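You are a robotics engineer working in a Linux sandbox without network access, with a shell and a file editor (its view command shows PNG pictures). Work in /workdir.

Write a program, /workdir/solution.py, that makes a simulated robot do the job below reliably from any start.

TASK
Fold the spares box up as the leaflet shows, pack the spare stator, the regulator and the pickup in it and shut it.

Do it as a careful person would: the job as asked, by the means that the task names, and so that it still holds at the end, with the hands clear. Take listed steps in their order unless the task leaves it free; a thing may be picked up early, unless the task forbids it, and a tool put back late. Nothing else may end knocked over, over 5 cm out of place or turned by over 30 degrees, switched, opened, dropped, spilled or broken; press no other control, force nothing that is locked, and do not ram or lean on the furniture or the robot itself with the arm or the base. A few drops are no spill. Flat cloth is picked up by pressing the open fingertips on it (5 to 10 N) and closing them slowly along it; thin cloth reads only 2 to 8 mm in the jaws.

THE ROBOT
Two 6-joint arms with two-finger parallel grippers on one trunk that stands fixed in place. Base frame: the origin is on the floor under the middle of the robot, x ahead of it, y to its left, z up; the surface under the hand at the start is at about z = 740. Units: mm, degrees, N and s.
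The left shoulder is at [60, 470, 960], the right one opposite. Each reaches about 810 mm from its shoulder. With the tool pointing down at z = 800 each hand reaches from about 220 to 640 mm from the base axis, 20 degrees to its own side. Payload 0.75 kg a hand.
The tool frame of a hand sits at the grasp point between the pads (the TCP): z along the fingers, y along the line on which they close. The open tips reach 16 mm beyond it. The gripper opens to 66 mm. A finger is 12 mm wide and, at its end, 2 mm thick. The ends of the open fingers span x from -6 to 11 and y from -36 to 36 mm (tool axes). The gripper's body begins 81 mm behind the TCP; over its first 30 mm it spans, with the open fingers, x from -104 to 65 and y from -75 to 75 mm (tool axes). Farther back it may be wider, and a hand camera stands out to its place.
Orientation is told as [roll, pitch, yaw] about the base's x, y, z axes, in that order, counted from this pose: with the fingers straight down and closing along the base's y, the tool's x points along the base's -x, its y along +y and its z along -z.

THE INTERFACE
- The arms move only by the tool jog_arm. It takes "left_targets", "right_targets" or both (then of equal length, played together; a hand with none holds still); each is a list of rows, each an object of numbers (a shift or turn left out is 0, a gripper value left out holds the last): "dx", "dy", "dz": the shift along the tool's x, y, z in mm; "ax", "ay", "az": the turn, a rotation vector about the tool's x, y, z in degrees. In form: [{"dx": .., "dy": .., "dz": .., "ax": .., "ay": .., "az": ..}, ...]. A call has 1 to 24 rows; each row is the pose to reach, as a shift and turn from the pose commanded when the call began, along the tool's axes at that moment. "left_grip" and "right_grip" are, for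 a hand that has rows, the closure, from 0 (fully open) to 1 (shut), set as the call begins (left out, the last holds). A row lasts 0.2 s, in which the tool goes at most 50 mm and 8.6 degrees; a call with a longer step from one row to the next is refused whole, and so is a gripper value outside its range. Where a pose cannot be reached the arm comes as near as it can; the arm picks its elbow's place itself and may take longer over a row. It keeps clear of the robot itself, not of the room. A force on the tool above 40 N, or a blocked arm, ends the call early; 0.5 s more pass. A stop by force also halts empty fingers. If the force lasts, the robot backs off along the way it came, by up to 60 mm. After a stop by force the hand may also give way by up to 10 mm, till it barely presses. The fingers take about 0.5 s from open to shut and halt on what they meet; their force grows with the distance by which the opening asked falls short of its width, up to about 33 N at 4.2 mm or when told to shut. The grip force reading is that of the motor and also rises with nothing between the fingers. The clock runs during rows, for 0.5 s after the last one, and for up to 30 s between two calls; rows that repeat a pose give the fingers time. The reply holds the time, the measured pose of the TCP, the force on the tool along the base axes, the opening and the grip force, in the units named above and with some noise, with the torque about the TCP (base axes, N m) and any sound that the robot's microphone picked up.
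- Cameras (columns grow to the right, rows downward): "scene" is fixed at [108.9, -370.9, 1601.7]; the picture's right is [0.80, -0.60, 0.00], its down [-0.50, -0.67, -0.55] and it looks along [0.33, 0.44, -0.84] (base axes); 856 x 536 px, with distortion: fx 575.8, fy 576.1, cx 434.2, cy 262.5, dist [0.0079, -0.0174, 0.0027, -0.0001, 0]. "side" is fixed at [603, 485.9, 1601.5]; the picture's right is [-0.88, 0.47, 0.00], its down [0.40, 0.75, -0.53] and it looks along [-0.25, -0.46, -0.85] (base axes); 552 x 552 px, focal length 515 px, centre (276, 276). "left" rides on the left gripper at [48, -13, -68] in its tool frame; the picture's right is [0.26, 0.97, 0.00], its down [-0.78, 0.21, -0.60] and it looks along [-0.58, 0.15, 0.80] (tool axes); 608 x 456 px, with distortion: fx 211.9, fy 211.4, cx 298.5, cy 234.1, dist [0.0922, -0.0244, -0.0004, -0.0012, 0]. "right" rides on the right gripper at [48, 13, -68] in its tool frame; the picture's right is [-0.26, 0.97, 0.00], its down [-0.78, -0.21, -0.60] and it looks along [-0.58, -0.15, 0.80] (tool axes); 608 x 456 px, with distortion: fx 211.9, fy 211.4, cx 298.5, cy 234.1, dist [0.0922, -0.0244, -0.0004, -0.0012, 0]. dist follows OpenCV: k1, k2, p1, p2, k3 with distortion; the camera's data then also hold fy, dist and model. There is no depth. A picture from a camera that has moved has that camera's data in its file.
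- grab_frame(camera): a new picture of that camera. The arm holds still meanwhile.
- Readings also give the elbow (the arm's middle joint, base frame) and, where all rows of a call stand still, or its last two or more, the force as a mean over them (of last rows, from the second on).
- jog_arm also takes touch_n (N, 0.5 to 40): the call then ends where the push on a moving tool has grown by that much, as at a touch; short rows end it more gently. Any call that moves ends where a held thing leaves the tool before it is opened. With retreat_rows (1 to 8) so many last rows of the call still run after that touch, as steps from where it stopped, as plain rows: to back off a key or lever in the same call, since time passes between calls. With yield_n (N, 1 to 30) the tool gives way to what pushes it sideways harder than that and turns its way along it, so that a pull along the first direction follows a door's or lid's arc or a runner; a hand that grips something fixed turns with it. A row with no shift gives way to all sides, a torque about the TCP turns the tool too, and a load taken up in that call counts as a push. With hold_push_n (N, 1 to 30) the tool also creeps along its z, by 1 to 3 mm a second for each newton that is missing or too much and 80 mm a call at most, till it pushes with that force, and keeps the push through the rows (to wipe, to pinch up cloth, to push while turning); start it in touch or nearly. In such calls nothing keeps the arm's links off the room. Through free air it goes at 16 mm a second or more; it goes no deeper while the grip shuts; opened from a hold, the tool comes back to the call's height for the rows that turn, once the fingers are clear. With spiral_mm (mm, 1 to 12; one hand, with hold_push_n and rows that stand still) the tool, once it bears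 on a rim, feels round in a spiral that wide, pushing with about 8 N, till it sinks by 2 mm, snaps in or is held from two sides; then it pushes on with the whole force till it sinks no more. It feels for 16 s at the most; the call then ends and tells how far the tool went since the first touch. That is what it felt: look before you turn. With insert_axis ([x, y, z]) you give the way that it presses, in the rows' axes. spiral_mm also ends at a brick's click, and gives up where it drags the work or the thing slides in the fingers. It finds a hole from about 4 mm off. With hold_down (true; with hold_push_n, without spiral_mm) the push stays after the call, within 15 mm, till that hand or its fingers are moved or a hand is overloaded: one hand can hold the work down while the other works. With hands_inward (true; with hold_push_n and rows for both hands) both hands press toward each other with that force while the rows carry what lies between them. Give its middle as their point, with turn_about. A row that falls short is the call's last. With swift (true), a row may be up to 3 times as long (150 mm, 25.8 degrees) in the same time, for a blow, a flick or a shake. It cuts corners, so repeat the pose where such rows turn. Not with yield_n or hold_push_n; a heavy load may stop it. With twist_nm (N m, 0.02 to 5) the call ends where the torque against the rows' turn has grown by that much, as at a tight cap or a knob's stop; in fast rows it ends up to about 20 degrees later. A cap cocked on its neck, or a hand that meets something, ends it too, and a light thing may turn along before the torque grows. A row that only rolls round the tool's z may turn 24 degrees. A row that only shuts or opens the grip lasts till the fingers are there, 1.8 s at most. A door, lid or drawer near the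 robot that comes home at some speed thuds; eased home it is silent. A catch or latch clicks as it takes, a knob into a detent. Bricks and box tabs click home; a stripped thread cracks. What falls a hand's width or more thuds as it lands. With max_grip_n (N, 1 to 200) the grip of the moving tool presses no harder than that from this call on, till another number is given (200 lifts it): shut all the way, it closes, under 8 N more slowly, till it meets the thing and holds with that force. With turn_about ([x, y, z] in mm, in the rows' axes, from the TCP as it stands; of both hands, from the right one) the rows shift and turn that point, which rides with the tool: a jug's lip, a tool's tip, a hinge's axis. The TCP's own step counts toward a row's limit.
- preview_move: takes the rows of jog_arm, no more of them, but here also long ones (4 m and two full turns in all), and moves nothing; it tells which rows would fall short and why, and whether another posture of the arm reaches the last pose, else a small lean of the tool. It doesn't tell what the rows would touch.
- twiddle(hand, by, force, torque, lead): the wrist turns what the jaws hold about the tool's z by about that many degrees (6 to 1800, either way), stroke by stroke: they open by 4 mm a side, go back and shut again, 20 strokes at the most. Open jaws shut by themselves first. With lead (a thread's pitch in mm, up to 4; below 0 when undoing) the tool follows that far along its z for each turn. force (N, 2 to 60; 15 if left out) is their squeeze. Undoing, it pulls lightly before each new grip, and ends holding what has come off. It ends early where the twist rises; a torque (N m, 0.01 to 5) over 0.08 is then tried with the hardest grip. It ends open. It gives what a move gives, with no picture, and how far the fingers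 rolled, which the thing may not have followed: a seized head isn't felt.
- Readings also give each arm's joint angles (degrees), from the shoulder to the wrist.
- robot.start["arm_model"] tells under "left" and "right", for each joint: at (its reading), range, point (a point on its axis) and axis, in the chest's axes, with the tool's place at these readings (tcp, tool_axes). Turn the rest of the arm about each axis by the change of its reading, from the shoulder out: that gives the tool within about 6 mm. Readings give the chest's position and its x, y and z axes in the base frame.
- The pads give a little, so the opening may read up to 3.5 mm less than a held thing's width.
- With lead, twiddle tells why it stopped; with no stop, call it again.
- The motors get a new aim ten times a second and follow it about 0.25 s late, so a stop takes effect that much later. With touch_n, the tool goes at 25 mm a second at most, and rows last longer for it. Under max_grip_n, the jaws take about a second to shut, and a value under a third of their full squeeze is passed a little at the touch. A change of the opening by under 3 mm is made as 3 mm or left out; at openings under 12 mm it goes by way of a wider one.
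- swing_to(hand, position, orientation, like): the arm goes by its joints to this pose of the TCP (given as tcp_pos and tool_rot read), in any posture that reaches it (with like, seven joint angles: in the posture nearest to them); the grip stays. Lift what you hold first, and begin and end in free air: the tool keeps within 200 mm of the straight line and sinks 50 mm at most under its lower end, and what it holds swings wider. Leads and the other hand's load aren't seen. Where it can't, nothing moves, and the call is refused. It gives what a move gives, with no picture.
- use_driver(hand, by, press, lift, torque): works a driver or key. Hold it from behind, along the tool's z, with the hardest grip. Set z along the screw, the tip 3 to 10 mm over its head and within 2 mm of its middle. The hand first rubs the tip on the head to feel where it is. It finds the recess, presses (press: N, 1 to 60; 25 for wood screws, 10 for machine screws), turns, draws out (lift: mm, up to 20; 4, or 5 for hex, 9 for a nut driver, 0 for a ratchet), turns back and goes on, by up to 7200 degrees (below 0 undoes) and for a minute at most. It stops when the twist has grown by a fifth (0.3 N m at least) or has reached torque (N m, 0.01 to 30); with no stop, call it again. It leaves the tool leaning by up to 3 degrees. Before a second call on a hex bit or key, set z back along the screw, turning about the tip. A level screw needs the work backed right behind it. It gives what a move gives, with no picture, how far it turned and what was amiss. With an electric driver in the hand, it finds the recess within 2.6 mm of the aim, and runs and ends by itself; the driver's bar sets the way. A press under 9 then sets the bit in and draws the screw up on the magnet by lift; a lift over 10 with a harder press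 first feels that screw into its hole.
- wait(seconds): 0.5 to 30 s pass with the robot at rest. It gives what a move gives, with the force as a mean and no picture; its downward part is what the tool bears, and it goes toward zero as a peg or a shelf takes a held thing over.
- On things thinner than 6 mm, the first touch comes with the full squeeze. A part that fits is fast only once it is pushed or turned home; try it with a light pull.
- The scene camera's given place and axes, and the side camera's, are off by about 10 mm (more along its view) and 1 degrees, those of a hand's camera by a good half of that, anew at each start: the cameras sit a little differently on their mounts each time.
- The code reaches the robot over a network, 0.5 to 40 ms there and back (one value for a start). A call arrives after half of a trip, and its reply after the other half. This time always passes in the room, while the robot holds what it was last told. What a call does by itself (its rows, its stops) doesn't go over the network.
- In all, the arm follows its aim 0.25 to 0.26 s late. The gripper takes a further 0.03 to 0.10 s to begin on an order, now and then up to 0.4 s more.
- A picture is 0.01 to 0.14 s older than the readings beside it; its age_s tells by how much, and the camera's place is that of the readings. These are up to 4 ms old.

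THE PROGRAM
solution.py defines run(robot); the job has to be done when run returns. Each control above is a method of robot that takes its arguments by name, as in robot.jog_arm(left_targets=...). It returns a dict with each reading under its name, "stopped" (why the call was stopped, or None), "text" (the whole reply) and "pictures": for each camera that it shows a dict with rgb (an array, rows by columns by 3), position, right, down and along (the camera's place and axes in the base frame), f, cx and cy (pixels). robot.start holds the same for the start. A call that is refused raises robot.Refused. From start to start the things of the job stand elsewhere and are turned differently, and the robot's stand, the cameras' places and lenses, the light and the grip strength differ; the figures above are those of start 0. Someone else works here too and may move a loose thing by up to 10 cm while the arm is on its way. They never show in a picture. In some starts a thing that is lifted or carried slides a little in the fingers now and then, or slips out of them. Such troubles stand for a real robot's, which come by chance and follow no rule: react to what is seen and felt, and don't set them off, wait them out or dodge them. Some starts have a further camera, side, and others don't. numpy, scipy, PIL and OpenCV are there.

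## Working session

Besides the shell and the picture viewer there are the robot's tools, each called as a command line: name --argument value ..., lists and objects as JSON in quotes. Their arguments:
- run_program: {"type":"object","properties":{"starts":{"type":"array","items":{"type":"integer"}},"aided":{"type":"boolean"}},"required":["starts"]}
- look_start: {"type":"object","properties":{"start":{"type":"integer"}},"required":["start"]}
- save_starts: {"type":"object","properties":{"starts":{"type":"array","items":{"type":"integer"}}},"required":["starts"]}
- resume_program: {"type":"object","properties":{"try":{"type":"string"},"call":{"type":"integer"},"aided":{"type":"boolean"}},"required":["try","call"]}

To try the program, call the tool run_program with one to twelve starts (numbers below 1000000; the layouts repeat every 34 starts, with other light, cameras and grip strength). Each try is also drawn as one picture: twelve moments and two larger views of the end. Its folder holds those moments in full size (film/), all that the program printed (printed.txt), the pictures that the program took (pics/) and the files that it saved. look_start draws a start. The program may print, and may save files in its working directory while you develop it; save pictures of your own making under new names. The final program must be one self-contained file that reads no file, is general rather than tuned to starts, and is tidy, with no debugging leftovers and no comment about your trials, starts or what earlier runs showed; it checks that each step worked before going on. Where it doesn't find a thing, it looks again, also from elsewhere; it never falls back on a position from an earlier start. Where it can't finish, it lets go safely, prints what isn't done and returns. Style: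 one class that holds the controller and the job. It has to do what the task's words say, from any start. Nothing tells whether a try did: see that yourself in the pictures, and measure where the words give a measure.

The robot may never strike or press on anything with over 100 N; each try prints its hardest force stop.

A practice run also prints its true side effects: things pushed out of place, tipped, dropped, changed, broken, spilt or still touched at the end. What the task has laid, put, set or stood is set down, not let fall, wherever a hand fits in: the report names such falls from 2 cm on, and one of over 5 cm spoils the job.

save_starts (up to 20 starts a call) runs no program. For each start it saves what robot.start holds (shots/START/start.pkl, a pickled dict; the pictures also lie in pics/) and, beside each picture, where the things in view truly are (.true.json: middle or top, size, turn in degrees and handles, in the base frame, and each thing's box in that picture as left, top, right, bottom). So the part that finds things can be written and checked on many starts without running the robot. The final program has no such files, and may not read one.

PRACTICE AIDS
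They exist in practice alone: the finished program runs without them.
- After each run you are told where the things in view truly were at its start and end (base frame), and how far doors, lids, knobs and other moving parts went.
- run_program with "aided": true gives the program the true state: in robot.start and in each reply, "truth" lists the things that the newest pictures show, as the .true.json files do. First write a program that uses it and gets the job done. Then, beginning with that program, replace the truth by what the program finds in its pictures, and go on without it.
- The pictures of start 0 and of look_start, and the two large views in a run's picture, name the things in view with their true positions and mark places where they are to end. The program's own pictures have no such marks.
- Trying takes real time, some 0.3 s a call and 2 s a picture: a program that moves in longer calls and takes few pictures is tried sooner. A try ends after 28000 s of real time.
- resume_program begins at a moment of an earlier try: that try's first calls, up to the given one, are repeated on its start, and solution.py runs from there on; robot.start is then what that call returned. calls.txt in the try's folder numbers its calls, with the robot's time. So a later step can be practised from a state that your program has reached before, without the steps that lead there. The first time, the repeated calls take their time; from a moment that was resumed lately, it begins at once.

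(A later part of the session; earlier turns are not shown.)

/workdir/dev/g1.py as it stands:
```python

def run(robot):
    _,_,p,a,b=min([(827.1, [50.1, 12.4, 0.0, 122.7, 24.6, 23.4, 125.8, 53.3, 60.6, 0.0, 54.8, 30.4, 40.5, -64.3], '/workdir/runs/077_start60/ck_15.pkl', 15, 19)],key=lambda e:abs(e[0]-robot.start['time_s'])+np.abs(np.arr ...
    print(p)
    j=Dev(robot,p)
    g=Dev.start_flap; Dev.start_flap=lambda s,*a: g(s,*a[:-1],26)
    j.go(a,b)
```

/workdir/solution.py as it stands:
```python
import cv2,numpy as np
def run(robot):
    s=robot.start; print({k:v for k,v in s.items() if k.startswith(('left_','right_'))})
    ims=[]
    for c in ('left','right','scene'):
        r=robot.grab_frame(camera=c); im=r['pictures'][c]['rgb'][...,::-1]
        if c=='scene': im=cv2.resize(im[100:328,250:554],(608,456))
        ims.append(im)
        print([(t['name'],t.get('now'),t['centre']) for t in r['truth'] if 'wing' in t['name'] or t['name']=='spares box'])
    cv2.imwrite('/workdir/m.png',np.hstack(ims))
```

```bash
cd /workdir; cat dev/a_head.py dev/b_motion.py
```

```text
"""Folds the spares box from its flat blank, packs the three spares and shuts it.

Units are mm, degrees and N. The box frame has its origin on the table under the middle of the
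floor, u across the blank, v along it toward the lid, and z up.
"""
import contextlib
import itertools

import cv2
import numpy as np
from scipy.ndimage import map_coordinates
from scipy.spatial.transform import Rotation


class SparesBoxJob:
    HANDS = ("left", "right")
    TABLE = 740.0
    CARD = 3.0
    TIP = 16.0
    DOWN = np.diag([-1.0, 1.0, -1.0])
    JOINTS = [0, 1, 3, 4, 5, 6]

    # Panels of the blank: parent, a point on the crease, the crease's axis, convex outline.
    PANELS = {
        "floor": (None, None, None, [(-96.5, -76.6), (96.5, -76.6), (96.5, 76.8), (-96.5, 76.8)]),
        "front": ("floor", (0, -76.6), (-1, 0), [(-96, -127.5), (96, -127.5), (96, -76.6), (-96, -76.6)]),
        "top": ("front", (0, -127.5), (-1, 0), [(-93, -134.4), (93, -134.4), (93, -127.5), (-93, -127.5)]),
        "inner": ("top", (0, -134.4), (-1, 0), [(-91, -183.2), (91, -183.2), (93, -134.4), (-93, -134.4)]),
        "back": ("floor", (0, 76.8), (1, 0), [(-96, 76.8), (96, 76.8), (96, 127.7), (-96, 127.7)]),
        "lid": ("back", (0, 127.7), (1, 0), [(-91.8, 127.7), (91.8, 127.7), (91.8, 271.1), (-91.8, 271.1)]),
        "flap": ("lid", (0, 271.1), (1, 0), [(-87, 271.1), (87, 271.1), (76, 313.3), (-76, 313.3)]),
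    }
    for s, mark in ((1, "+"), (-1, "-")):
        for name, parent, point, axis, outline in (
                ("side", "floor", (96.5, 0), (0, -s), [(96.5, -73.2), (147.7, -73.2), (147.7, 73.2), (96.5, 73.2)]),
                ("front ear", "side" + mark, (0, -73.2), (-1, 0),
                 [(99.5, -132), (136, -132), (145.6, -113), (145.6, -73.2), (99.5, -73.2)]),
                ("back ear", "side" + mark, (0, 73.2), (1, 0),
                 [(99.5, 73.2), (145.6, 73.2), (145.6, 113), (136, 132), (99.5, 132)]),
                ("wing", "lid", (91.8, 0), (0, -s),
                 [(91.8, 135), (103, 139), (114, 148), (125, 163), (135, 181), (135, 248.5), (91.8, 264.5)])):
            PANELS[name + mark] = (parent, (s * point[0], point[1]), axis, (np.array(outline) * (s, 1))[::s])
    del s, mark, name, parent, point, axis, outline
    CREASES = list(PANELS)[1:]

    # Parts: outer radius, the turn after which they look the same;
    # the ways round that the jaws can take them, their opening, the width that they then hold, the tips'
    # height and the grip's distance from the middle; their place in the box and the tool's yaw there.
    PARTS = {
        "stator": {"radius": 40, "period": 45, "grasps": range(-105, 180, 15), "open": 44, "held": (18, 34),
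                   "height": 9, "offset": 25, "goal": (-38, 2), "yaw": -90},
        "regulator": {"radius": 38, "period": 360, "grasps": (0, 90, 180, 270), "open": 66, "held": (48, 62),
                      "height": 6, "offset": 0, "goal": (46, 14), "yaw": 0},
        "pickup": {"radius": 28, "period": 180, "grasps": (0, 180), "open": 66, "held": (15, 58),
                   "height": 7, "offset": 0, "goal": (44, -38), "yaw": -90},
    }

    class Unfinished(Exception):
        """A step that could not be done."""

    class Setback(Exception):
        """A try at a step that went wrong."""

    def __init__(self, robot):
        self.robot = robot
        self.reading = dict(robot.start)
        self.arm = robot.start["arm_model"]
        self.links = {h: self.measure_links(h) for h in self.HANDS}
        self.mount = {h: self.camera_mount(h, robot.start["pictures"][h]) for h in self.HANDS}
        self.fixed_cameras = [c for c in robot.start["pictures"] if c not in self.HANDS]
        self.setup_model()
        self.setup_motion()
        self.clicks = 0
        self.holds = {}  # how a hand holds the box down
        self.bias = {h: np.zeros(3) for h in self.HANDS}  # where a fingertip last felt the table
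        self.loose = {}  # the creases that the step in hand can change, with their ranges
        self.places = {}  # x, y and yaw of each part
        self.packed = set()
        self.carried = None  # the part in the right hand, and the pose in which it was gripped
        self.edge = self.vacant = None  # the table's near edge, and the spots that are free for a part

    # ------------------------------------------------------------------ geometry

    @staticmethod
    def turn(vector):
        """Rotation matrix of a rotation vector in degrees."""
        x, y, z = np.radians(np.asarray(vector, float))
        return cv2.Rodrigues(np.array([x, y, z]))[0]

    @staticmethod
    def turn_of(matrix):
        return Rotation.from_matrix(matrix).as_rotvec(degrees=True)

    @classmethod
    def tool(cls, yaw, tilt=0.0, toward=0.0):
        """Tool axes: fingers down, turned by yaw, then tilted so that they point toward an azimuth."""
        a = np.radians(toward)
        return cls.turn([tilt * np.sin(a), -tilt * np.cos(a), 0]) @ cls.turn([0, 0, yaw]) @ cls.DOWN

    @staticmethod
    def yaw_of(axes):
        return np.degrees(np.arctan2(-axes[0, 1], axes[1, 1]))

    def forward(self, hand, q):
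        """TCP, tool axes, joint axes and joint places for the six joint angles q."""
        model = self.arm[hand]
        rot, shift, axes, points = np.eye(3), np.array([0.0, 0.0, 960.0]), [], []
        for angle, j in zip(q, self.JOINTS):
            axis, point = np.array(model["axis"][j]), np.array(model["point"][j])
            axes.append(rot @ axis)
            points.append(rot @ point + shift)
            step = self.turn(axis / np.linalg.norm(axis) * (angle - model["at"][j]))
            shift = shift + rot @ (point - step @ point)
            rot = rot @ step
        return rot @ model["tcp"] + shift, rot @ np.array(model["tool_axes"]).T, np.array(axes), np.array(points)

    def jacobian(self, hand, q):
        p, R, axes, points = self.forward(hand, q)
        return p, R, np.vstack([np.radians(np.cross(axes, p - points).T), axes.T])

    def measure_links(self, hand):
        """The shoulder's place, the links' lengths and the arm's axes with all joints at zero."""
        tcp, axes, joint_axes, points = self.forward(hand, np.zeros(6))
        upper, fore = points[2] - points[1], points[4] - points[2]
        return {"shoulder": points[1], "upper": np.linalg.norm(upper), "fore": np.linalg.norm(fore),
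                "hand": np.linalg.norm(tcp - points[4]), "axes": axes,
                "signs": np.round(joint_axes[np.arange(6), [2, 1, 1, 2, 1, 2]]),
                "lean": np.degrees([np.arctan2(upper[0], upper[2]), np.arctan2(fore[0], fore[2])]),
                "limits": np.array(self.arm[hand]["range"])[self.JOINTS]}

    def inverse(self, hand, pose, near=None):
        """Joint angles for a pose, and the room in degrees that the tightest joint has left."""
        links = self.links[hand]
        wrist = pose[0] - links["hand"] * pose[1][:, 2] - links["shoulder"]
        a, b, span = links["upper"], links["fore"], np.linalg.norm(wrist)
        reach = min(span, a + b - 0.01)
        azimuth = np.degrees(np.arctan2(wrist[1], wrist[0]))
        upper = np.degrees(np.arccos(wrist[2] / span) - np.arccos((a * a + reach * reach - b * b) / (2 * a * reach)))
        bend = np.degrees(np.arccos((reach * reach - a * a - b * b) / (2 * a * b)))
        shoulder, pitch = upper - links["lean"][0], upper + bend - links["lean"][1]
        rest = (self.turn([0, 0, azimuth]) @ self.turn([0, pitch, 0])).T @ pose[1] @ links["axes"].T
        flex = np.degrees(np.arccos(np.clip(rest[2, 2], -1, 1)))
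        roll, spin = np.degrees([np.arctan2(rest[1, 2], rest[0, 2]), np.arctan2(rest[2, 1], -rest[2, 0])])
        options = [(np.array([azimuth, shoulder, pitch - shoulder, roll + flip, flex * (1 - flip / 90), spin + flip])
                    * links["signs"] + 180) % 360 - 180 for flip in (0, 180)]
        if near is None:
            q = min(options, key=lambda q: abs(q[3]) + 100 * (q[4] < 0))
        else:
            q = min((near + (q - near + 180) % 360 - 180 for q in options), key=lambda q: np.abs(q - near).sum())
        return q, min(np.min(q - links["limits"][:, 0]), np.min(links["limits"][:, 1] - q), (a + b - 8 - span) / 2)

    def joints(self, hand):
        return np.array(self.reading[hand + "_joint angles"])[self.JOINTS]

    def read_pose(self, hand):
        rot = Rotation.from_euler("xyz", self.reading[hand + "_tool_rot"], degrees=True).as_matrix()
        return np.array(self.reading[hand + "_tcp_pos"], float), rot @ self.DOWN

    def corrected(self, hand, pose, q, offsets):
        """The pose to which the joints' offsets carry a pose that is read at the angles q."""
        p0, R0 = self.forward(hand, q)[:2]
        p1, R1 = self.forward(hand, q + offsets)[:2]
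        return pose[0] + p1 - p0, R1 @ R0.T @ pose[1]

    def pose(self, hand):
        """Where the TCP truly is."""
        return self.corrected(hand, self.read_pose(hand), self.joints(hand), self.state[self.slot[hand]][:6])

    # ------------------------------------------------------------------ motion

    STIFFNESS = np.radians([60.0, 200.0, 190.0, 15.0, 60.0, 10.0])  # N m a degree
    FRICTION = 6.0  # by so much a pressing hand reads more than it presses

    def setup_motion(self):
        """Each joint trails its command by a sag, and by a play against the way that it last went."""
        self.command = {h: self.read_pose(h) for h in self.HANDS}
        self.aim = {h: self.joints(h) for h in self.HANDS}
        self.way = {h: np.zeros(6) for h in self.HANDS}
        self.push = {h: np.zeros(3) for h in self.HANDS}
        self.shut_jaws = {h: False for h in self.HANDS}
        self.trail = {h: np.zeros((6, 2)) for h in self.HANDS}
        self.trail_cov = {h: np.tile(np.diag([0.3, 0.1]) ** 2, (6, 1, 1)) for h in self.HANDS}

    def between(self, a, b, share):
        return a[0] + share * (b[0] - a[0]), self.turn(share * self.turn_of(b[1] @ a[1].T)) @ a[1]

    def gap(self, a, b):
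        """Shift and turn from pose a to pose b."""
        return np.r_[b[0] - a[0], self.turn_of(b[1] @ a[1].T)]

    def note(self, reply):
        self.reading.update(reply)
        self.clicks += str(reply.get("heard")).count("click")
        return reply

    def offsets(self, hand):
        return self.state[self.slot[hand][:6]]

    def aimed(self, hand):
        """The true pose at which the hand was last aimed."""
        return self.forward(hand, self.aim[hand] + self.offsets(hand))[:2]

    def lead(self, hand, q, way, push):
        """By how much the command has to lie ahead of the angles q to get there and push."""
        p, _, J = self.jacobian(hand, q)
        out = np.linalg.norm((p - self.links[hand]["shoulder"])[:2]) / 500
        sag = np.array([0, 0.25 - 0.6 * out ** 2, 0, 0, 0, 0]) + self.trail[hand][:, 0]
        play = np.array([0.35, 0.3 + 0.5 * out ** 2, 0.42, 0.1, 0.12, 0.3]) + self.trail[hand][:, 1]
        return sag + np.maximum(play, 0) * way + np.degrees(J[:3].T) @ push / 1000 / self.STIFFNESS

    def send(self, rows, **options):
        """Plays rows of poses, as the readings would show them."""
        targets = {}
        for hand, poses in rows.items():
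            p0, R0 = self.command[hand]
            steps = [np.r_[R0.T @ (p - p0), self.turn_of(R0.T @ R)].tolist() for p, R in poses]
            targets[hand + "_targets"] = [dict(zip(("dx", "dy", "dz", "ax", "ay", "az"), s)) for s in steps]
        self.shut_jaws.update({h: options[h + "_grip"] == 1 for h in rows if h + "_grip" in options})
        reply = self.note(self.robot.jog_arm(**targets, **options))
        if not reply["stopped"] and "short" not in reply["text"]:
            self.command.update({hand: poses[-1] for hand, poses in rows.items()})
            return
        for hand in self.HANDS if reply["stopped"] else rows:
            self.command[hand], self.aim[hand] = self.read_pose(hand), self.joints(hand)
            self.way[hand], self.push[hand] = np.zeros(6), np.zeros(3)
            self.trail_cov[hand][:, 0, 0] += 0.5
        raise self.Setback(reply["stopped"] or "a pose was out of reach")

    def drive(self, courses, push=None, free=False, rest=0, **options):
        """Leads the joints through rows of angles. With free, what they miss by is taken as friction."""
        rows = {}
        for hand, course in courses.items():
            force = np.asarray((push or {}).get(hand, np.zeros(3)), float)
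            forces = force if force.ndim == 2 else [force] * len(course)
            rows[hand] = []
            for q, force in zip(course, forces):
                step = q - self.aim[hand]
                self.way[hand] = np.clip(self.way[hand] + step / 0.04, -1, 1)
                self.trail_cov[hand][:, 0, 0] += 0.001 * np.abs(step[:3]).sum()
                self.aim[hand], self.push[hand] = q, force
                rows[hand].append(self.forward(hand, q + self.lead(hand, q, self.way[hand], force))[:2])
        rows = self.subdivide({h: self.command[h] for h in rows}, rows, 49, 8.4)
        rows = {hand: poses + poses[-1:] * rest for hand, poses in rows.items()}
        for first in range(0, len(next(iter(rows.values()))), 24):
            self.send({hand: poses[first:first + 24] for hand, poses in rows.items()}, **options)
        for hand in courses if free else ():
            for j, miss in enumerate(self.joint_miss(hand)):
                H, P = np.array([1, self.way[hand][j]]), self.trail_cov[hand][j] + np.diag([0.06, 0.02]) ** 2
                gain = P @ H / (H @ P @ H + 0.05 ** 2)
                self.trail[hand][j] = np.clip(self.trail[hand][j] + gain * miss, (-2, -0.4), (2, 0.4))
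                self.trail_cov[hand][j] = P - np.outer(gain, H @ P)

    def joint_miss(self, hand):
        return self.aim[hand] - self.joints(hand)

    def subdivide(self, starts, paths, step, turn):
        """Cuts paths of equal length into rows of at most step mm and turn degrees."""
        rows = {hand: [] for hand in paths}
        for k in range(len(next(iter(paths.values())))):
            ends = {h: (path[k - 1] if k else starts[h], path[k]) for h, path in paths.items()}
            gaps = [self.gap(*pair) for pair in ends.values()]
            count = max(max(np.linalg.norm(g[:3]) / step, np.linalg.norm(g[3:]) / turn, 0.1) for g in gaps)
            count = int(np.ceil(count))
            for hand, pair in ends.items():
                rows[hand] += [self.between(*pair, (i + 1) / count) for i in range(count)]
        return rows

    def solve(self, hand, pose, near=None):
        q, room = self.inverse(hand, pose, near)
        if room < 0:
            raise self.Setback(f"the {hand} arm can't reach {np.round(pose[0])}")
        return q

    def move(self, paths, step=8.0, **options):
        """Moves hands along straight lines through true poses, step mm a row."""
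        courses = {}
        for hand, poses in self.subdivide({h: self.aimed(h) for h in paths}, paths, step, 5).items():
            q, courses[hand] = self.aim[hand] + self.offsets(hand), []
            for pose in poses:
                q = self.solve(hand, pose, q)
                courses[hand].append(q - self.offsets(hand))
        self.drive(courses, **options)

    def travel(self, targets, **options):
        """Moves hands through free air by their joints, easing in at the end."""
        ends = {h: self.solve(h, pose) - self.offsets(h) for h, pose in targets.items()}
        count = int(max(np.max(np.abs(ends[h] - self.aim[h]) / (3, 3, 4, 7, 6, 7.5)) for h in ends)) + 1
        shares = np.r_[np.arange(1, count), count - 0.4, count - 0.1, count] / count
        courses = {h: [self.aim[h] + s * (q - self.aim[h]) for s in shares] for h, q in ends.items()}
        self.drive(courses, free=True, **options)

    def rise(self, hand, height):
        """Lifts a hand straight up till its fingertips are that far over the table."""
        self.holds.pop(hand, None)
        p, R = self.pose(hand)
        lift = self.TABLE + height - p[2] - self.TIP * R[2, 2]
        if lift > 5:
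            self.move({hand: [(p + (0, 0, 5), R), (p + (0, 0, lift), R)]}, step=25)

    def park(self, hand, R=None):
        """Takes a hand out of the other's way, and there turns it about to suit the tool axes R."""
        self.rise(hand, 90)
        spot = np.array([350.0, 300.0 if hand == "left" else -300.0, self.TABLE + 190])
        for axes in (self.aimed(hand)[1], R):
            if axes is not None:
                pose = max(((spot, self.tool(self.yaw_of(axes) + turn)) for turn in (0, -20, 20)),
                           key=lambda pose: min(self.inverse(hand, pose)[1], 5))
                if np.linalg.norm(self.gap(self.aimed(hand), pose)) > 15:
                    self.travel({hand: pose})

    def approach(self, hand, pose, height=90):
        """Brings a hand to a pose from straight above."""
        lift = max(0, self.TABLE + height - pose[0][2] - self.TIP * pose[1][2, 2])
        above = pose[0] + (0, 0, lift), pose[1]
        gap = self.gap(self.aimed(hand), above)
        if np.linalg.norm(gap[3:]) > 100:
            self.park(hand, pose[1])
        if np.linalg.norm(gap[:2]) > 30 or np.linalg.norm(gap[3:]) > 12:
            self.rise(hand, height)
            self.travel({hand: above})
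        if np.linalg.norm(self.gap(self.aimed(hand), pose)) > 0.1:
            self.move({hand: [pose]}, step=20, free=True)

    def miss(self, hand):
        """From where the fingertips are to where they were aimed."""
        (p0, R0), (p1, R1) = self.pose(hand), self.aimed(hand)
        return p1 - p0 + self.TIP * (R1[:, 2] - R0[:, 2])

    def effort(self, hand):
        """The force with which the hand pushes, from how far its joints are held off their aim."""
        give = np.degrees(self.jacobian(hand, self.aim[hand])[2][:3].T) / 1000 / self.STIFFNESS[:, None]
        return self.push[hand] + np.linalg.lstsq(give, self.joint_miss(hand), rcond=None)[0]

    def settle(self, *hands, within=1.0):
        """Corrects the command until hands in free air are where they were aimed."""
        for _ in range(4):
            hands = [h for h in hands if np.linalg.norm(self.miss(h)) > within]
            if not hands:
                return True
            for hand in hands:
                if np.linalg.norm(self.reading[hand + "_contact_force"]) > 16:
                    raise self.Setback(f"the {hand} hand has met something")
                miss = self.joint_miss(hand)
                trailing = np.abs(miss) > (0.07, 0.07, 0.1, 0.3, 0.2, 0.6)
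                self.way[hand] = np.where(trailing, np.sign(miss), self.way[hand])
            self.drive({h: [self.aim[h]] for h in hands}, free=True)
        return False

    def synchronise(self, hand):
        """Tells the arm its pose in absolute terms, so that its command is exactly known."""
        p, R = self.read_pose(hand)
        orientation = Rotation.from_matrix(R @ self.DOWN).as_euler("xyz", degrees=True)
        self.note(self.robot.swing_to(hand=hand, position=p.tolist(), orientation=orientation.tolist(),
                                      like=list(self.reading[hand + "_joint angles"])))
        self.command[hand], self.aim[hand] = (p, R), self.joints(hand)

    def grip(self, hand, width, **options):
        closure = {hand + "_grip": float(np.clip(1 - width / 66.0, 0, 1))}
        self.send({hand: [self.command[hand]]}, **closure, **options)

    def level_frame(self):
        return self.box_frame()[0], self.turn([0, 0, self.state[self.slot["box"][5]]])

    def at(self, point, R, side=0.0):
        """The TCP pose that puts the fingertip at y = side on a point, both given in the box frame."""
        origin, axes = self.level_frame()
        return origin + axes @ (np.asarray(point, float) - R @ (3, side, self.TIP)), axes @ R

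    def tip(self, hand, side=0.0):
        """Where the fingertip at y = side is in the box frame."""
        (p, R), (origin, axes) = self.pose(hand), self.level_frame()
        return axes.T @ (p + R @ (3, side, self.TIP) - origin)

    def force(self, vector):
        """A force given in the box frame, along the base's axes."""
        return np.asarray(vector, float) @ self.level_frame()[1].T
```

```bash
cd /workdir; cat dev/d_fold.py
```

```text
    # ------------------------------------------------------------------ handling the card

    FLANK = np.array([0, 0.29, 0.96])  # up the side of fingers that come from behind the box

    def angle(self, crease):
        return self.state[self.slot[crease]]

    def other(self, hand):
        return self.HANDS[hand == "left"]

    def place(self):
        """The box's x, y and yaw on the table."""
        return self.state[self.slot["place"]]

    def measure(self, views, creases, shifted):
        """Fits the box's place, and some creases within their ranges of angles. Tells whether the views agree."""
        before = self.state.copy(), self.cov.copy()
        self.loosen(self.slot["place"], shifted)
        for crease in list(creases) * min(len(creases), 2):
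            angles = np.arange(creases[crease][0], creases[crease][1] + 1, 3.0)
            scores = self.scan(views, self.varied(self.slot[crease], angles))
            self.state[self.slot[crease]] = angles[np.argmax(scores - 0.003 * np.abs(angles - self.angle(crease)))]
            self.loosen(self.slot[crease], 4)
        result = self.fit(views, (20, 12, 8, 5, 3, 2, 1.5))
        agreed = result["share"] > 0.27 and result["count"] > 40
        self.state, self.cov = (result["state"], result["cov"]) if agreed else before
        return agreed

    def guess_creases(self, views, creases):
        """Sets some creases to the combination of angles that suits the views best."""
        if creases:
            slots = [self.slot[crease] for crease in creases]
            ranges = [np.linspace(*limits, round(100 ** (1 / max(2, len(creases))))) for limits in creases.values()]
            states = self.varied(slots, [self.state[slots], *itertools.product(*ranges)])
            self.state = states[np.argmax(self.scan(views, states))]

    def search(self, views, creases):
        """Finds the box in some views wherever it now is. Tells whether they agree."""
        before = self.state.copy(), self.cov.copy()
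        yaws = self.place()[2] + np.arange(-45, 46, 3.0)
        for _ in range(2):
            self.guess_creases(views, creases)
            self.state[self.slot["place"]] = self.search_box(views, yaws)
        self.guess_creases(views, creases)
        if self.measure(views, creases, (15, 15, 6)) and self.measure(views, creases, (4, 4, 2)):
            return True
        self.state, self.cov = before
        return False

    def look(self, creases=None, cameras=None, shifted=(4, 4, 2), anywhere=False):
        """Measures the box, with the other cameras too if the given ones don't suffice."""
        views, every = {}, (*self.HANDS, *self.fixed_cameras)
        for group in dict.fromkeys((cameras or every, every)):
            views.update({camera: self.grab(camera) for camera in group if camera not in views})
            if self.measure(list(views.values()), creases or {}, shifted):
                return
        if not (anywhere and self.search(list(views.values()), {})):
            raise self.Setback("the box isn't seen where it was")

    def relocate(self):
        """With the hands free, finds the box wherever it now is."""
        for hand in (None, *self.HANDS):
            if hand:
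                self.travel({hand: (np.array([350.0, 90 if hand == "left" else -130, 990]), self.aimed(hand)[1])})
            views = [self.grab(camera) for camera in (*self.HANDS, *self.fixed_cameras)]
            if hand:
                self.park(hand)
            if self.search(views, self.loose):
                return
        raise self.Setback("the box isn't to be seen")

    def touch_down(self, hand, point, R, side=0.0, within=1.5):
        """Sets a fingertip down on a point of the box frame. Returns the height at which it reads there."""
        corner = max(-(R @ (x, 2 * np.sign(side), 0))[2] for x in (-9, 8))
        point = np.array(point, float) + (0, 0, corner)
        self.move({hand: [self.at(point + (0, 0, 9), R, side)]}, free=True)
        self.settle(hand, within=within)
        for depth in (-1, 3, 7):
            self.move({hand: [self.at(point - (0, 0, depth), R, side)]}, step=4, push={hand: (0, 0, -3)})
            if self.effort(hand)[2] < -2:
                self.aim[hand] = self.joints(hand)
                return self.tip(hand, side)[2]
        raise self.Setback("the fingertip met nothing")

    def bear(self, hand, down, across=(0, 0)):
        """Sets the force with which a hand presses where it stands, across being in the box frame."""
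        (p, R), aimed = self.pose(hand), self.aimed(hand)[1]
        pose = p + self.TIP * (R[:, 2] - aimed[:, 2]), aimed
        self.move({hand: [pose] * 2}, push={hand: self.force((*across, -down))})
        lack = down + self.FRICTION - self.reading[hand + "_contact_force"][2]
        if abs(lack) > 4:
            self.move({hand: [pose] * 2}, push={hand: self.force((*across, -down - np.clip(lack, -6, 10)))})

    def hold(self, hand, u, v, tilt=28.0, narrow=False, turned=0.0, alone=True):
        """Presses the card onto the table with both fingertips, set apart across the box or else together."""
        way, turn = 1 if hand == "right" else -1, self.turn([0, 0, turned])
        if self.holds.get(hand) == (u, v, turned) and np.linalg.norm((self.tip(hand) - turn @ (u, v, 0))[:2]) < 12:
            return
        R = turn @ self.tool(0 if narrow else 90 * way, tilt, 90 * way)
        if alone:
            self.park(self.other(hand))
        self.rise(hand, 90)
        self.approach(hand, self.at(turn @ (u, v, 80), R))
        self.grip(hand, 0 if narrow else 66)
        self.look(cameras=(hand, "scene"))
        self.touch_down(hand, turn @ (u, v, self.CARD), R, within=5)
        self.bear(hand, 10)
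        self.holds[hand] = u, v, turned

    def drag(self, goal):
        """Slides the box under the hands that hold it down, toward an x, y and yaw on the table."""
        def fingertips():
            ends = [p + side * R[:, 1] for p, R in map(self.pose, self.holds) for side in (-33, 33)]
            return np.array(ends) @ (1, 1j, 0)

        def carried(pose, place):
            turn = self.turn([0, 0, place[2] - start[2]])
            return np.r_[place[:2], 0] + turn @ (pose[0] - np.r_[start[:2], 0]), turn @ pose[1]

        for hand in self.holds:
            self.bear(hand, 10)
        poses, before = {hand: self.pose(hand) for hand in self.holds}, fingertips()
        start, aim = self.place(), np.array(goal, float)
        for _ in range(2):
            miss = goal - self.place()
            if np.linalg.norm(miss[:2]) < 4 and abs(miss[2]) < 1.5:
                break
            places = np.linspace(aim - miss, aim, int(abs(miss[2]) / 10) + 2)[1:]
            paths = {hand: [carried(pose, place) for place in places] for hand, pose in poses.items()}
            ways = {hand: (path[-1][0] - self.pose(hand)[0])[:2] for hand, path in paths.items()}
            self.move(paths, push={h: (*(4.5 * way / max(np.linalg.norm(way), 5)), -10) for h, way in ways.items()})
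            after = fingertips()
            turned = np.angle(np.vdot(before - before.mean(), after - after.mean()))
            middle = after.mean() + np.exp(1j * turned) * (complex(*start[:2]) - before.mean())
            self.state[self.slot["place"]] = middle.real, middle.imag, start[2] + np.degrees(turned)
            aim += np.clip(goal - self.place(), (-10, -10, -5), (10, 10, 5))
        for hand in self.holds:
            self.bear(hand, 10)
        self.look(shifted=(10, 10, 8), anywhere=True)

    def flap_frame(self, hinge, outward):
        """For a flap: a function from (distance, lift, angle) to the box frame, and its outward direction."""
        out = self.turn([0, 0, outward])[:, 0]

        def point(distance, lift, angle):
            c, s = np.cos(np.radians(angle)), np.sin(np.radians(angle))
            return np.r_[hinge, 1.5] + (distance * c - lift * s) * out + (0, 0, distance * s + lift * c)

        return point, out

    def start_flap(self, hand, hinge, outward, length, R, force=10.0, top=40.0):
        """Presses a fingertip against the edge of a flat flap and lifts it, so that it stays ajar."""
        point, out = self.flap_frame(hinge, outward)
        side = 33.0 * np.sign(R[:, 1] @ out)
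        landing = point(length + 5, -1.5, 0)
        above = landing + (0, 0, 52) - 70 * (R[:, 2] @ out) * out
        self.approach(hand, self.at(above, R, side))
        self.grip(hand, 66)
        self.look(cameras=self.HANDS)
        table = self.touch_down(hand, landing, R, side)
        if table > 9:
            raise self.Setback("the fingertip came down on the card")
        bias = self.bias[hand] = np.array([0, 0, table])
        edge = self.at(point(length, -1.5, 0) + bias, R, side)
        self.move({hand: [edge] * 2}, step=3, push={hand: self.force(-force * out + (0, 0, -3))})
        if self.tip(hand, side)[2] > table + 0.6:
            pushes = [self.force(-a * out + (0, 0, -b)) for a, b in [(4, 8)] * 3 + [(force, 5)] * 2]
            self.move({hand: [edge] * 5}, push={hand: np.array(pushes)})
        self.move({hand: [edge] * 2}, push={hand: self.force(-force * out + (0, 0, -0.5))})
        angles = np.degrees(np.r_[0.3:3:0.5, 3:9:1.0, 9:np.radians(top) * length:max(2.5, length / 30)] / length)
        pushes = [self.force(point(-force, min(a / 2, 140 / length), a) - point(0, 0, a)) for a in angles]
        self.move({hand: [self.at(point(length, -1.5, a) + bias, R, side) for a in angles]}, step=50,
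                  push={hand: np.array(pushes)})
        self.move({hand: [self.at(point(length + 8, 0, top) + (0, 0, 15), R, side),
                          self.at(landing + (0, 0, max(50, point(length, 0, top)[2])), R, side)]})

    def raise_flap(self, hand, hinge, outward, length, R, ajar, over, lean=0.0):
        """Gets a fingertip under a flap that stands ajar and folds it over to the given angle."""
        point, out = self.flap_frame(hinge, outward)
        sign, bias = np.sign(R[:, 1] @ out), self.bias[hand]
        under = min(14.0, point(length, -1.5, ajar)[2] - 1)

        def pose(a, half=12.0):
            axes = self.turn(np.cross((0, 0, 1), out) * np.interp(a, (50, 125), (0, lean))) @ R
            if a > 90:
                spot = point(length - np.interp(a, (100, 135), (16, 11)), -2, a)
            else:
                spot = point(length, -1.5, a) + np.interp(a, (45, 80), (under, 16)) * R[:, 2] / -R[2, 2]
            return self.at(spot + bias, axes, sign * half)

        def push(a, force=4.5):
            if a < 80:
                return self.force(-np.interp(a, (45, 75), (6, force)) * out + (0, 0, np.interp(a, (20, 70), (3, 0))))
            across = min(force, 2 + 0.6 * force) * np.sin(np.radians(a))
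            return self.force(-across * out + (0, 0, force * np.cos(np.radians(a))))

        start = pose(ajar, 33)
        self.grip(hand, 66)
        self.approach(hand, (start[0] + self.force(8 * out + (0, 0, 8)), start[1]))
        self.settle(hand)
        self.move({hand: [(start[0] + self.force(8 * out), start[1])]}, step=3, push={hand: (0, 0, -0.5)})
        self.move({hand: [start] * 2}, step=3, push={hand: self.force(-5 * out)})
        angles = np.r_[np.arange(ajar, 75, 5), max(ajar, 78)]
        self.move({hand: [pose(a, 33) for a in angles]}, step=50, push={hand: np.array([push(a) for a in angles])})
        angles = np.r_[np.arange(114, over, 7), over]
        self.move({hand: [pose(a) for a in angles]}, step=50, push={hand: np.array([push(a) for a in angles])},
                  **{hand + "_grip": 1 - 24 / 66})
        for force in range(8, 21, 3):
            arm = self.tip(hand, sign * 12) - bias - point(0, 0, 0)
            reached = np.degrees(np.arctan2(arm[2], arm @ out)) + 3
            if reached > min(over - 1, 168):
                break
            self.move({hand: [pose(over)] * 2}, push={hand: push(over, force)})
        back = over - 72
        self.move({hand: [pose(a) for a in np.linspace(over, back, 9)]}, step=12)
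        p, axes = self.aimed(hand)
        self.move({hand: [(p + self.force(7 * out + (0, 0, 10)), axes), (p + self.force(7 * out + (0, 0, 35)), axes)]})

    def panel_point(self, panel, point, **angles):
        """Where a point of the flat blank is in the box frame, with some creases at other angles."""
        state = self.state.copy()
        for crease, angle in angles.items():
            state[self.slot[crease]] = angle
        (p, R), (origin, axes) = self.panel_frames(state)[panel], self.level_frame()
        return axes.T @ (p + R @ np.r_[point, self.CARD / 2] - origin)

    def fold_ear(self, hand, ear, over):
        """Takes an ear by its upper edge and swings it in."""
        s, end = 1 if ear[-1] == "+" else -1, 1 if ear.startswith("back") else -1
        side, spot = "side" + ear[-1], (134 * s, 115 * end)

        def pose(angle, lean, above=0.0):
            point = self.panel_point(ear, spot, **{ear: angle, side: lean})
            yaw = np.clip(s * end * (angle - 90) + self.place()[2], -103, 103) - self.place()[2]
            return self.at(point + (0, 0, above), self.tool(yaw))

        start, lean = self.angle(ear), self.angle(side)
        self.grip(hand, 36)
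        self.approach(hand, pose(start, lean, 50))
        self.look({ear: (start - 15, start + 15), side: (lean - 12, lean + 12)}, self.HANDS)
        start, lean = self.angle(ear), self.angle(side)
        self.move({hand: [pose(start, lean)]}, free=True)
        self.settle(hand, within=2)
        self.grip(hand, 0)
        while over > 150 and self.inverse(hand, pose(over, 83))[1] < 1:
            over -= 3
        self.move({hand: [pose(a, 83) for a in np.linspace(start, over, 24)]}, step=20)
        self.move({hand: [pose(a, 83) for a in np.linspace(over, over - 75, 8)]}, step=20)
        self.grip(hand, 36)
        # Only from the ear's outer, blue side can the camera tell how far it is turned.
        p, R = pose(over - 75, 83, 50)
        self.move({hand: [(p, R), (p + self.force((0, 65 * end, 5)), R)]}, step=20)
        self.state[self.slot[ear]] = over - 80

    def shift(self, hand, goal):
        """Drags the box, which the hand holds down, to the goal. One hand can turn it only a little."""
        steer = 9 if abs(self.holds[hand][1]) < 100 else 2
        beyond = np.zeros(3)
        for slack in (1.2, 1.4, 1.7, 2, 2.4):
            miss = goal - self.place()
            if np.linalg.norm(miss[:2]) < 10 * slack and (abs(miss[2]) < 5 * slack or steer < 5):
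                return
            self.park(self.other(hand))
            self.drag(self.place() + np.clip(miss + beyond, (-300, -300, -steer), (300, 300, steer)))
            beyond = np.clip(goal - self.place(), (-8, -8, -4), (8, 8, 4)) * 0.7
        raise self.Setback("the box doesn't follow the hand")

    def bring_near(self, goal, reach, turn):
        """Brings the box within that reach and turn of the goal. To turn it, each hand sets a fingertip on it."""
        for _ in range(9):
            miss = goal - self.place()
            distance, askew = np.linalg.norm(miss[:2]), abs(miss[2]) > turn
            if distance > (85 if askew else reach):
                v, tilt = (18, 15) if self.angle("side+") > 45 else (45, 0)
                self.hold("left", 0, v, tilt, turned=180 * (abs(miss[2]) > 90))
                self.shift("left", goal - askew * np.r_[55 * miss[:2] / distance, miss[2]])
            elif askew:
                stroke = np.clip(miss[2], -46, 46)
                for hand, v in ("left", 112), ("right", -112):
                    self.hold(hand, 0, v, 20, narrow=True, turned=miss[2] - stroke / 2, alone=v > 0)
                self.drag(goal if stroke == miss[2] else self.place() + (0, 0, stroke))
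            else:
                return
        raise self.Setback("the box doesn't follow the hands")

    def tow(self, goal):
        """Takes the box by its front wall and slides it to an x, y and yaw on the table."""
        for slack in (1.2, 1.2, 1.6, 2):
            miss = goal - self.place()
            if np.linalg.norm(miss[:2]) < 10 * slack and abs(miss[2]) < 4 * slack:
                return
            self.park("left")
            self.rise("right", 90)
            self.grip("right", 36)
            self.approach("right", self.at((0, -73, 80), self.tool(0)))
            self.look(cameras=("right", "scene"))
            self.move({"right": [self.at((0, -73, 34), self.tool(0))]}, free=True)
            self.grip("right", 0)
            if self.reading["right_width"] < 4:
                raise self.Setback("the jaws missed the front wall")
            self.state[self.slot["place"]] = goal
            self.move({"right": [self.at((0, -73, 34), self.tool(0))]}, free=True)
            self.settle("right", within=3)
            self.grip("right", 36)
            self.rise("right", 90)
            self.look(shifted=(10, 10, 8), anywhere=True)
        raise self.Setback("the box doesn't follow the hand")

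    def over_front(self, v, z, tilt, side=21.5):
        """The pose in which the fingers come from ahead of the box, the one at y = side being at v and z."""
        return self.at((0, v, z), self.tool(0, tilt, 90), side)

    def raise_front(self, hand):
        """Pushes the front wall upright and tips the inner wall over, ending with a finger on each."""
        pose, nudge = self.over_front, {hand: self.force((0, 2.5, 0))}
        if self.angle("top") + self.angle("inner") > 35:
            self.grip(hand, 43)
            self.approach(hand, pose(-135, 62, 45))
            self.move({hand: [pose(-52, 70, 45)]}, step=6, push=nudge)
            return
        _, v, z = self.panel_point("inner", (0, -183))
        self.approach(hand, pose(v - 30, z + 20, 36, 0))
        self.grip(hand, 0)
        self.move({hand: [pose(v - 14, z - 16, 36, 0)]}, free=True)
        self.move({hand: [pose(v + 2, z - 16, 36, 0)] * 2}, step=4, push=nudge)
        angles = np.linspace(np.arctan2(z - 16, -79 - v), np.pi / 2, 20)[1:]
        radii = np.interp(angles, (0.6, 1.4), (np.hypot(z - 16, -79 - v) - 2, 82))
        self.move({hand: [pose(-79 - r * np.cos(a), r * np.sin(a), 38, 0) for a, r in zip(angles, radii)]}, push=nudge)
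        self.move({hand: [pose(-79, 84, 40)]}, step=7, push=nudge, **{hand + "_grip": 1 - 43 / 66})
        self.arc(hand, 8, 40, -75, (0, 3, -1))

    def arc(self, hand, first, last, hinge, push):
        """Leads the inner finger round the front wall's upper edge. Tells whether the card gave way."""
        angles = np.radians(np.linspace(first, last, int(abs(last - first) / 8) + 1))
        poses = [self.over_front(hinge + 34 * np.sin(a), 53 + 32 * np.cos(a), np.interp(a, (0.3, 1.3), (40, 25)))
                 for a in angles]
        self.move({hand: poses}, step=50, push={hand: self.force(push)})
        return self.miss(hand)[2] > -9

    def roll_front(self, hand):
        """Rolls the inner wall down over the ears, while the outer finger keeps the front wall up."""
        for hinge in (-76, -72, -79):
            self.arc(hand, 56, 72, hinge, (0, 0, -2))
            if self.arc(hand, 80, 112, hinge, (0, 0, -3)) and self.arc(hand, 120, 128, hinge + 1, (0, -2, -4)):
                self.move({hand: [self.over_front(hinge + 27, 24, 12), self.over_front(-50, 16, 0)]}, step=4,
                          push={hand: self.force((0, -1, 0))})
                return
            self.arc(hand, 96, 48, hinge, (0, 0, 0))
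        raise self.Setback("the inner wall doesn't pass the ears")

    def lock_front(self, hand):
        """Pinches the rolled wall and rocks it till both of its tabs have clicked into the floor."""
        self.grip(hand, 0)
        for k, tilt in enumerate((8, 14, 2, -5) + (8, -5) * 3 + (14, -7) * 3):
            if self.clicks >= 2 and k % 2 == 0:
                break
            self.move({hand: [self.at((0, -70, 18), self.tool(0, tilt, 90))] * 2}, step=4)
        self.move({hand: [self.at((0, -71, 18), self.tool(0))]}, step=4)
        self.grip(hand, 36)
        self.rise(hand, 90)

    def behind(self, point):
        """The pose in which the shut fingers come from behind the box to a point of its frame."""
        return self.at(point, self.tool(0, 40, -90), -2)

    def lift_lid(self, hand, upright):
        """Lifts the lid, which stands ajar, on the shut fingers: till upright, or else part way and down again."""
        lid, bias = self.flap_frame((0, 127.7), 90)[0], self.bias[hand]
        angles = np.arange(min(self.angle("back") + self.angle("lid"), 70), 73, 5)
        path = [lid(143, 0, a) - min(22, lid(143, 0, a)[2] - 4) * self.FLANK for a in angles]
        start = path[0] + (0, 27, 0)
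        path += [lid(121, 0, a) for a in (80, 90, 100)] if upright else [*path[::-1], start]
        self.grip(hand, 0)
        self.approach(hand, self.behind(start + bias))
        self.move({hand: [self.behind(point + bias) for point in path]}, step=15, push={hand: self.force((0, -1, 0))})

    def raise_back(self, hand):
        """Lifts the lid out of the way and pushes the back wall upright."""
        wall, bias = self.flap_frame((0, 76.8), 90)[0], self.bias[hand]
        self.lift_lid(hand, upright=True)
        self.move({hand: [self.behind(point + bias) for point in ((0, 121, 45), (0, 133, 22), (0, 136, 7))]}, step=12)
        angles = np.r_[6, 8:89:5]
        path = [wall(52, -1.5, a) - np.interp(a, (20, 75), (0, 10)) * self.FLANK for a in angles]
        pushes = [(0, -np.interp(a, (25, 55), (5, 1.5)), np.interp(a, (25, 55), (1.5, 0))) for a in angles]
        self.move({hand: [self.behind(point + bias) for point in path]}, step=50, push={hand: self.force(pushes)})
        self.move({hand: [self.behind(point) for point in ((0, 125, 38), (0, 200, 60))]}, step=12)
```

```bash
cd /workdir; ls runs | tail -30; cat cl.py; cat rm.sh; cat sm.sh; cat build.py
```

```text
083_start103
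083_start105
083_start110
083_start111
083_start114
083_start115
083_start118
083_start122
083_start129
083_start132
083_start135
084_start204
084_start207
084_start210
084_start212
084_start214
084_start219
084_start220
084_start221
084_start222
084_start224
084_start231
084_start234
085_start207
085_start210
085_start214
085_start221
085_start224
085_start234
086_start224
import pickle,numpy as np,sys,glob
np.set_printoptions(precision=1,suppress=True,linewidth=200)
d=(glob.glob('runs/'+sys.argv[1]) or sorted(glob.glob('runs/'+sys.argv[1]+'*')))[-1]
log,views,dd=pickle.load(open(d+'/log.pkl','rb'))
a,b=int(sys.argv[2]),int(sys.argv[3]); hs=sys.argv[4] if len(sys.argv)>4 else 'lr'
for n,name,kw,r,c in log:
    if a<=n<=b and name!='grab_frame':
        o=[n,name[:4],{k[0]+k[-4:]:(len(v) if 'targets' in k else np.round(v,2).tolist() if not isinstance(v,str) else v) for k,v in kw.items()}]
        for h in('left','right'):
            if h[0] in hs: o+=[h[0].upper(),np.array(r[h+'_tcp_pos']),np.round(r[h+'_tool_rot']),'F',np.round(r[h+'_contact_force']),r[h+'_width']]+([np.round(r[h+'_joint angles'])] if 'q' in hs else [])
        print(' '.join(' '.join(str(x).split()) for x in o).replace('. ',' ').replace('.]',']').replace('[ ','['))
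#!/bin/bash
# rm.sh "RUN:first:last ..." [globals] [extra] : one resume program for several moments
python3 - "$1" "${2:-}" "${3:-pass}" <<'P'
import sys,pickle
L=[]
for w in sys.argv[1].split():
    r,a,b=w.split(':'); p=f'/workdir/runs/{r}/ck_{a}.pkl'; d=pickle.load(open(p,'rb'))
    L.append((d['job']['reading']['time_s'],d['job']['reading']['left_joint angles']+d['job']['reading']['right_joint angles'],p,int(a),int(b))); print(r,d['n'])
open('dev/g1.py','w').write(f'''{sys.argv[2]}
def run(robot):
    _,_,p,a,b=min({L!r},key=lambda e:abs(e[0]-robot.start['time_s'])+np.abs(np.array(e[1])-(list(robot.start['left_joint angles'])+list(robot.start['right_joint angles']))).sum())
    print(p)
    j=Dev(robot,p)
    {sys.argv[3]}
    j.go(a,b)
''')
P
python3 build.py dev/g1.py
#!/bin/bash
# sm.sh RUNPREFIX : one summary line a run, plus troubles
for d in runs/$1*; do echo "$d $(grep -c . $d/calls.txt) calls; $(grep 'L shut' $d/trace.txt 2>/dev/null | tail -1 | grep -o 'back=.*')"; grep -E "Trying|GAVE|Not done|Error" $d/printed.txt | cut -c1-140 | sed 's/^/     /'; grep -E '^[0-9]+ +! ' $d/trace.txt 2>/dev/null | grep -E "': (-[0-9]+|0)" | sed -E 's/ +/ /g' | cut -c1-120 | head -4; done
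import sys
parts=[f'/workdir/dev/{n}.py' for n in 'a_head b_motion c_vision cc_parts d_fold e_pack f_job'.split()]
src=''.join(open(p).read() for p in parts)
open('/workdir/job.py','w').write(src)
if len(sys.argv)>1:
    if sys.argv[1]=='final': out=src+'\n\ndef run(robot):\n    SparesBoxJob(robot).work()\n'
    else: out=src+'\n'+open('/workdir/dev/x_dev.py').read()+'\n'+open(sys.argv[1]).read()
    open('/workdir/solution.py','w').write(out)
```

```bash
cd /workdir; ls runs/084_start231 runs/084_start221; head -c 1500 runs/084_start221/printed.txt; echo; sed -n '165,175p' runs/084_start231/calls.txt | cut -c1-260; ls runs/084_start231/pics | head -100 | tr '\n' ' '
```

```text
runs/084_start221:
calls.txt
film
film.png
pics
printed.txt
solution.py

runs/084_start231:
calls.txt
film
film.png
pics
printed.txt
solution.py
Trying to pack the pickup: stopped in row 2 (right hand): the force on the tool passed its limit at 46 N (the readings are from after the stop); the commanded pose is now the measured one.
Trying to pack the pickup: the fingers don't get round the pickup.
Trying to pack the pickup: stopped in row 1 (right hand): the force on the tool passed its limit at 40 N (the readings are from after the stop); the commanded pose is now the measured one.
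Trying to pack the pickup: stopped in row 1 (right hand): the force on the tool passed its limit at 42 N (the readings are from after the stop); the commanded pose is now the measured one.
Trying to pack the pickup: the fingers don't get round the pickup.
Not done: I couldn't pack the pickup, and left the steps after that.

165 250.6 s jog_arm
166 251.5 s jog_arm
167 252.5 s jog_arm
168 252.5 s grab_frame
169 252.6 s grab_frame
170 255.0 s jog_arm
171 256.0 s jog_arm
172 257.0 s jog_arm
173 258.8 s jog_arm
174 260.0 s jog_arm
175 260.8 s swing_to
000_left.json 000_left.png 000_right.json 000_right.png 000_scene.json 000_scene.png 000_side.json 000_side.png 006_scene.json 006_scene.png 007_side.json 007_side.png 008_left.json 008_left.png 009_right.json 009_right.png 012_left.json 012_left.png 015_left.json 015_left.png 019_left.json 019_left.png 024_right.json 024_right.png 026_right.json 026_right.png 030_right.json 030_right.png 032_left.json 032_left.png 034_right.json 034_right.png 035_scene.json 035_scene.png 036_side.json 036_side.png 041_right.json 041_right.png 044_right.json 044_right.png 047_right.json 047_right.png 049_right.json 049_right.png 058_right.json 058_right.png 078_left.json 078_left.png 079_scene.json 079_scene.png 088_right.json 088_right.png 089_scene.json 089_scene.png 105_left.json 105_left.png 106_right.json 106_right.png 107_scene.json 107_scene.png 108_side.json 108_side.png 119_right.json 119_right.png 120_scene.json 120_scene.png 131_left.json 131_left.png 132_right.json 132_right.png 141_left.json 141_left.png 142_right.json 142_right.png 143_scene.json 143_scene.png 144_side.json 144_side.png 166_left.json 166_left.png 167_right.json 167_right.png 168_scene.json 168_scene.png 169_side.json 169_side.png 175_right.json 175_right.png 176_scene.json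 176_scene.png 184_left.json 184_left.png 185_right.json 185_right.png 186_scene.json 186_scene.png 187_side.json 187_side.png 192_left.json 192_left.png 
```

```bash
cd /workdir; cat runs/084_start231/printed.txt | cut -c1-200; awk '$1>=140 && $1<=190' runs/084_start231/calls.txt | awk '{printf "%s:%s:%s ", $1,$2,substr($4,1,4)}'; echo; ls runs/084_start231/pics | grep png | sed -n '48,62p' | tr '\n' ' '
```

```text
Trying to raise the near side: stopped in row 3 (right hand): the force on the tool passed its limit at 40 N (the readings are from after the stop); the commanded pose is now the measured one.
The box is folded, packed and shut.
140:222.2:jog_ 141:223.2:jog_ 142:223.2:grab 143:223.3:grab 144:223.4:grab 145:223.6:grab 146:229.2:jog_ 147:230.9:jog_ 148:232.5:jog_ 149:233.4:jog_ 150:234.2:jog_ 151:234.2:grab 152:234.3:grab 153:237.5:jog_ 154:238.7:jog_ 155:239.6:jog_ 156:240.7:jog_ 157:241.6:jog_ 158:243.9:jog_ 159:244.9:jog_ 160:244.9:grab 161:245.0:grab 162:245.1:grab 163:245.2:grab 164:247.4:jog_ 165:250.6:jog_ 166:251.5:jog_ 167:252.5:jog_ 168:252.5:grab 169:252.6:grab 170:255.0:jog_ 171:256.0:jog_ 172:257.0:jog_ 173:258.8:jog_ 174:260.0:jog_ 175:260.8:swin 176:263.8:jog_ 177:265.5:jog_ 178:266.4:jog_ 179:267.2:swin 180:271.2:jog_ 181:271.2:grab 182:271.3:grab 183:271.4:grab 184:271.5:grab 185:281.2:jog_ 186:281.9:jog_ 187:282.7:jog_ 188:282.7:grab 189:282.8:grab 190:285.7:jog_ 
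186_scene.png 187_side.png 192_left.png 193_right.png 206_left.png 207_right.png 208_scene.png 209_side.png 213_right.png 214_scene.png 224_left.png 225_right.png 235_left.png 236_right.png 237_scene.png 
```

```bash
cd /workdir; python3 -c "
from PIL import Image
import glob
fs=['175_right','176_scene','186_scene']
ims=[Image.open(f'runs/084_start231/pics/{f}.png').convert('RGB') for f in fs]
ims=[i.resize((int(i.width*400/i.height),400)) for i in ims]
W=sum(i.width for i in ims); m=Image.new('RGB',(W,400)); x=0
for i in ims: m.paste(i,(x,0)); x+=i.width
m.save('m.png')"
```

```text
(no output)
```

View /workdir/m.png

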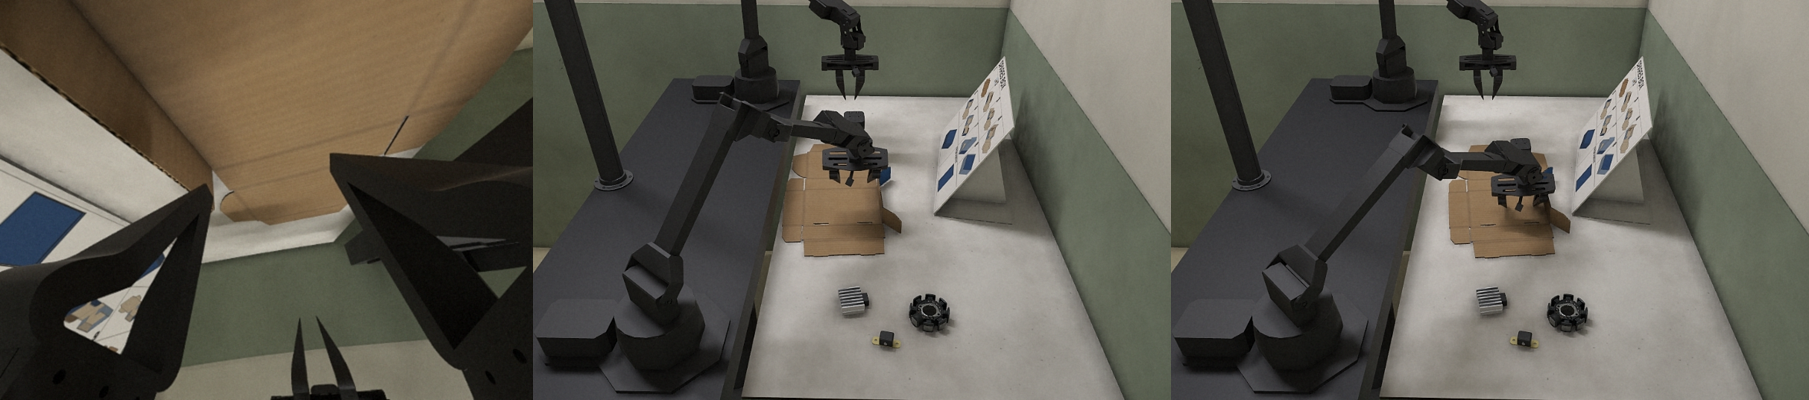

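```bash
cd /workdir; grep -n swing runs/084_start221/calls.txt | head -20 | tr '\n' ' '; echo; wc -l runs/084_start221/calls.txt; n=$(grep swing runs/084_start221/calls.txt | sed -n 3p | cut -d' ' -f1); awk -v n=$n '$1>=n-32 && $1<=n+6' runs/084_start221/calls.txt | awk '{printf "%s:%s:%s ", $1,$2,substr($4,1,4)}'; echo; cat solution.py | head -30
```

```text
1:1 0.8 s swing_to 3:3 3.7 s swing_to 752:752 1067.8 s swing_to 755:755 1071.2 s swing_to 785:785 1109.5 s swing_to 787:787 1112.1 s swing_to 865:865 1221.7 s swing_to 868:868 1225.3 s swing_to 906:906 1276.7 s swing_to 909:909 1280.3 s swing_to 943:943 1326.5 s swing_to 945:945 1329.0 s swing_to 
946 runs/084_start221/calls.txt
720:1021.4:jog_ 721:1023.1:jog_ 722:1024.3:jog_ 723:1025.6:jog_ 724:1028.6:jog_ 725:1028.6:grab 726:1028.7:grab 727:1032.2:jog_ 728:1033.4:jog_ 729:1034.7:jog_ 730:1035.7:jog_ 731:1036.8:jog_ 732:1038.0:jog_ 733:1038.7:jog_ 734:1038.7:grab 735:1040.2:jog_ 736:1041.5:jog_ 737:1042.5:jog_ 738:1046.0:jog_ 739:1047.0:jog_ 740:1047.0:grab 741:1048.5:jog_ 742:1051.9:jog_ 743:1057.2:jog_ 744:1058.4:jog_ 745:1061.9:jog_ 746:1063.1:jog_ 747:1063.8:jog_ 748:1064.6:jog_ 749:1065.3:jog_ 750:1066.1:jog_ 751:1067.0:jog_ 752:1067.8:swin 753:1069.5:jog_ 754:1070.5:jog_ 755:1071.2:swin 756:1074.8:jog_ 757:1074.8:grab 758:1074.9:grab 
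import cv2,numpy as np
def run(robot):
    s=robot.start; print({k:v for k,v in s.items() if k.startswith(('left_','right_'))})
    ims=[]
    for c in ('left','right','scene'):
        r=robot.grab_frame(camera=c); im=r['pictures'][c]['rgb'][...,::-1]
        if c=='scene': im=cv2.resize(im[100:328,250:554],(608,456))
        ims.append(im)
        print([(t['name'],t.get('now'),t['centre']) for t in r['truth'] if 'wing' in t['name'] or t['name']=='spares box'])
    cv2.imwrite('/workdir/m.png',np.hstack(ims))
```

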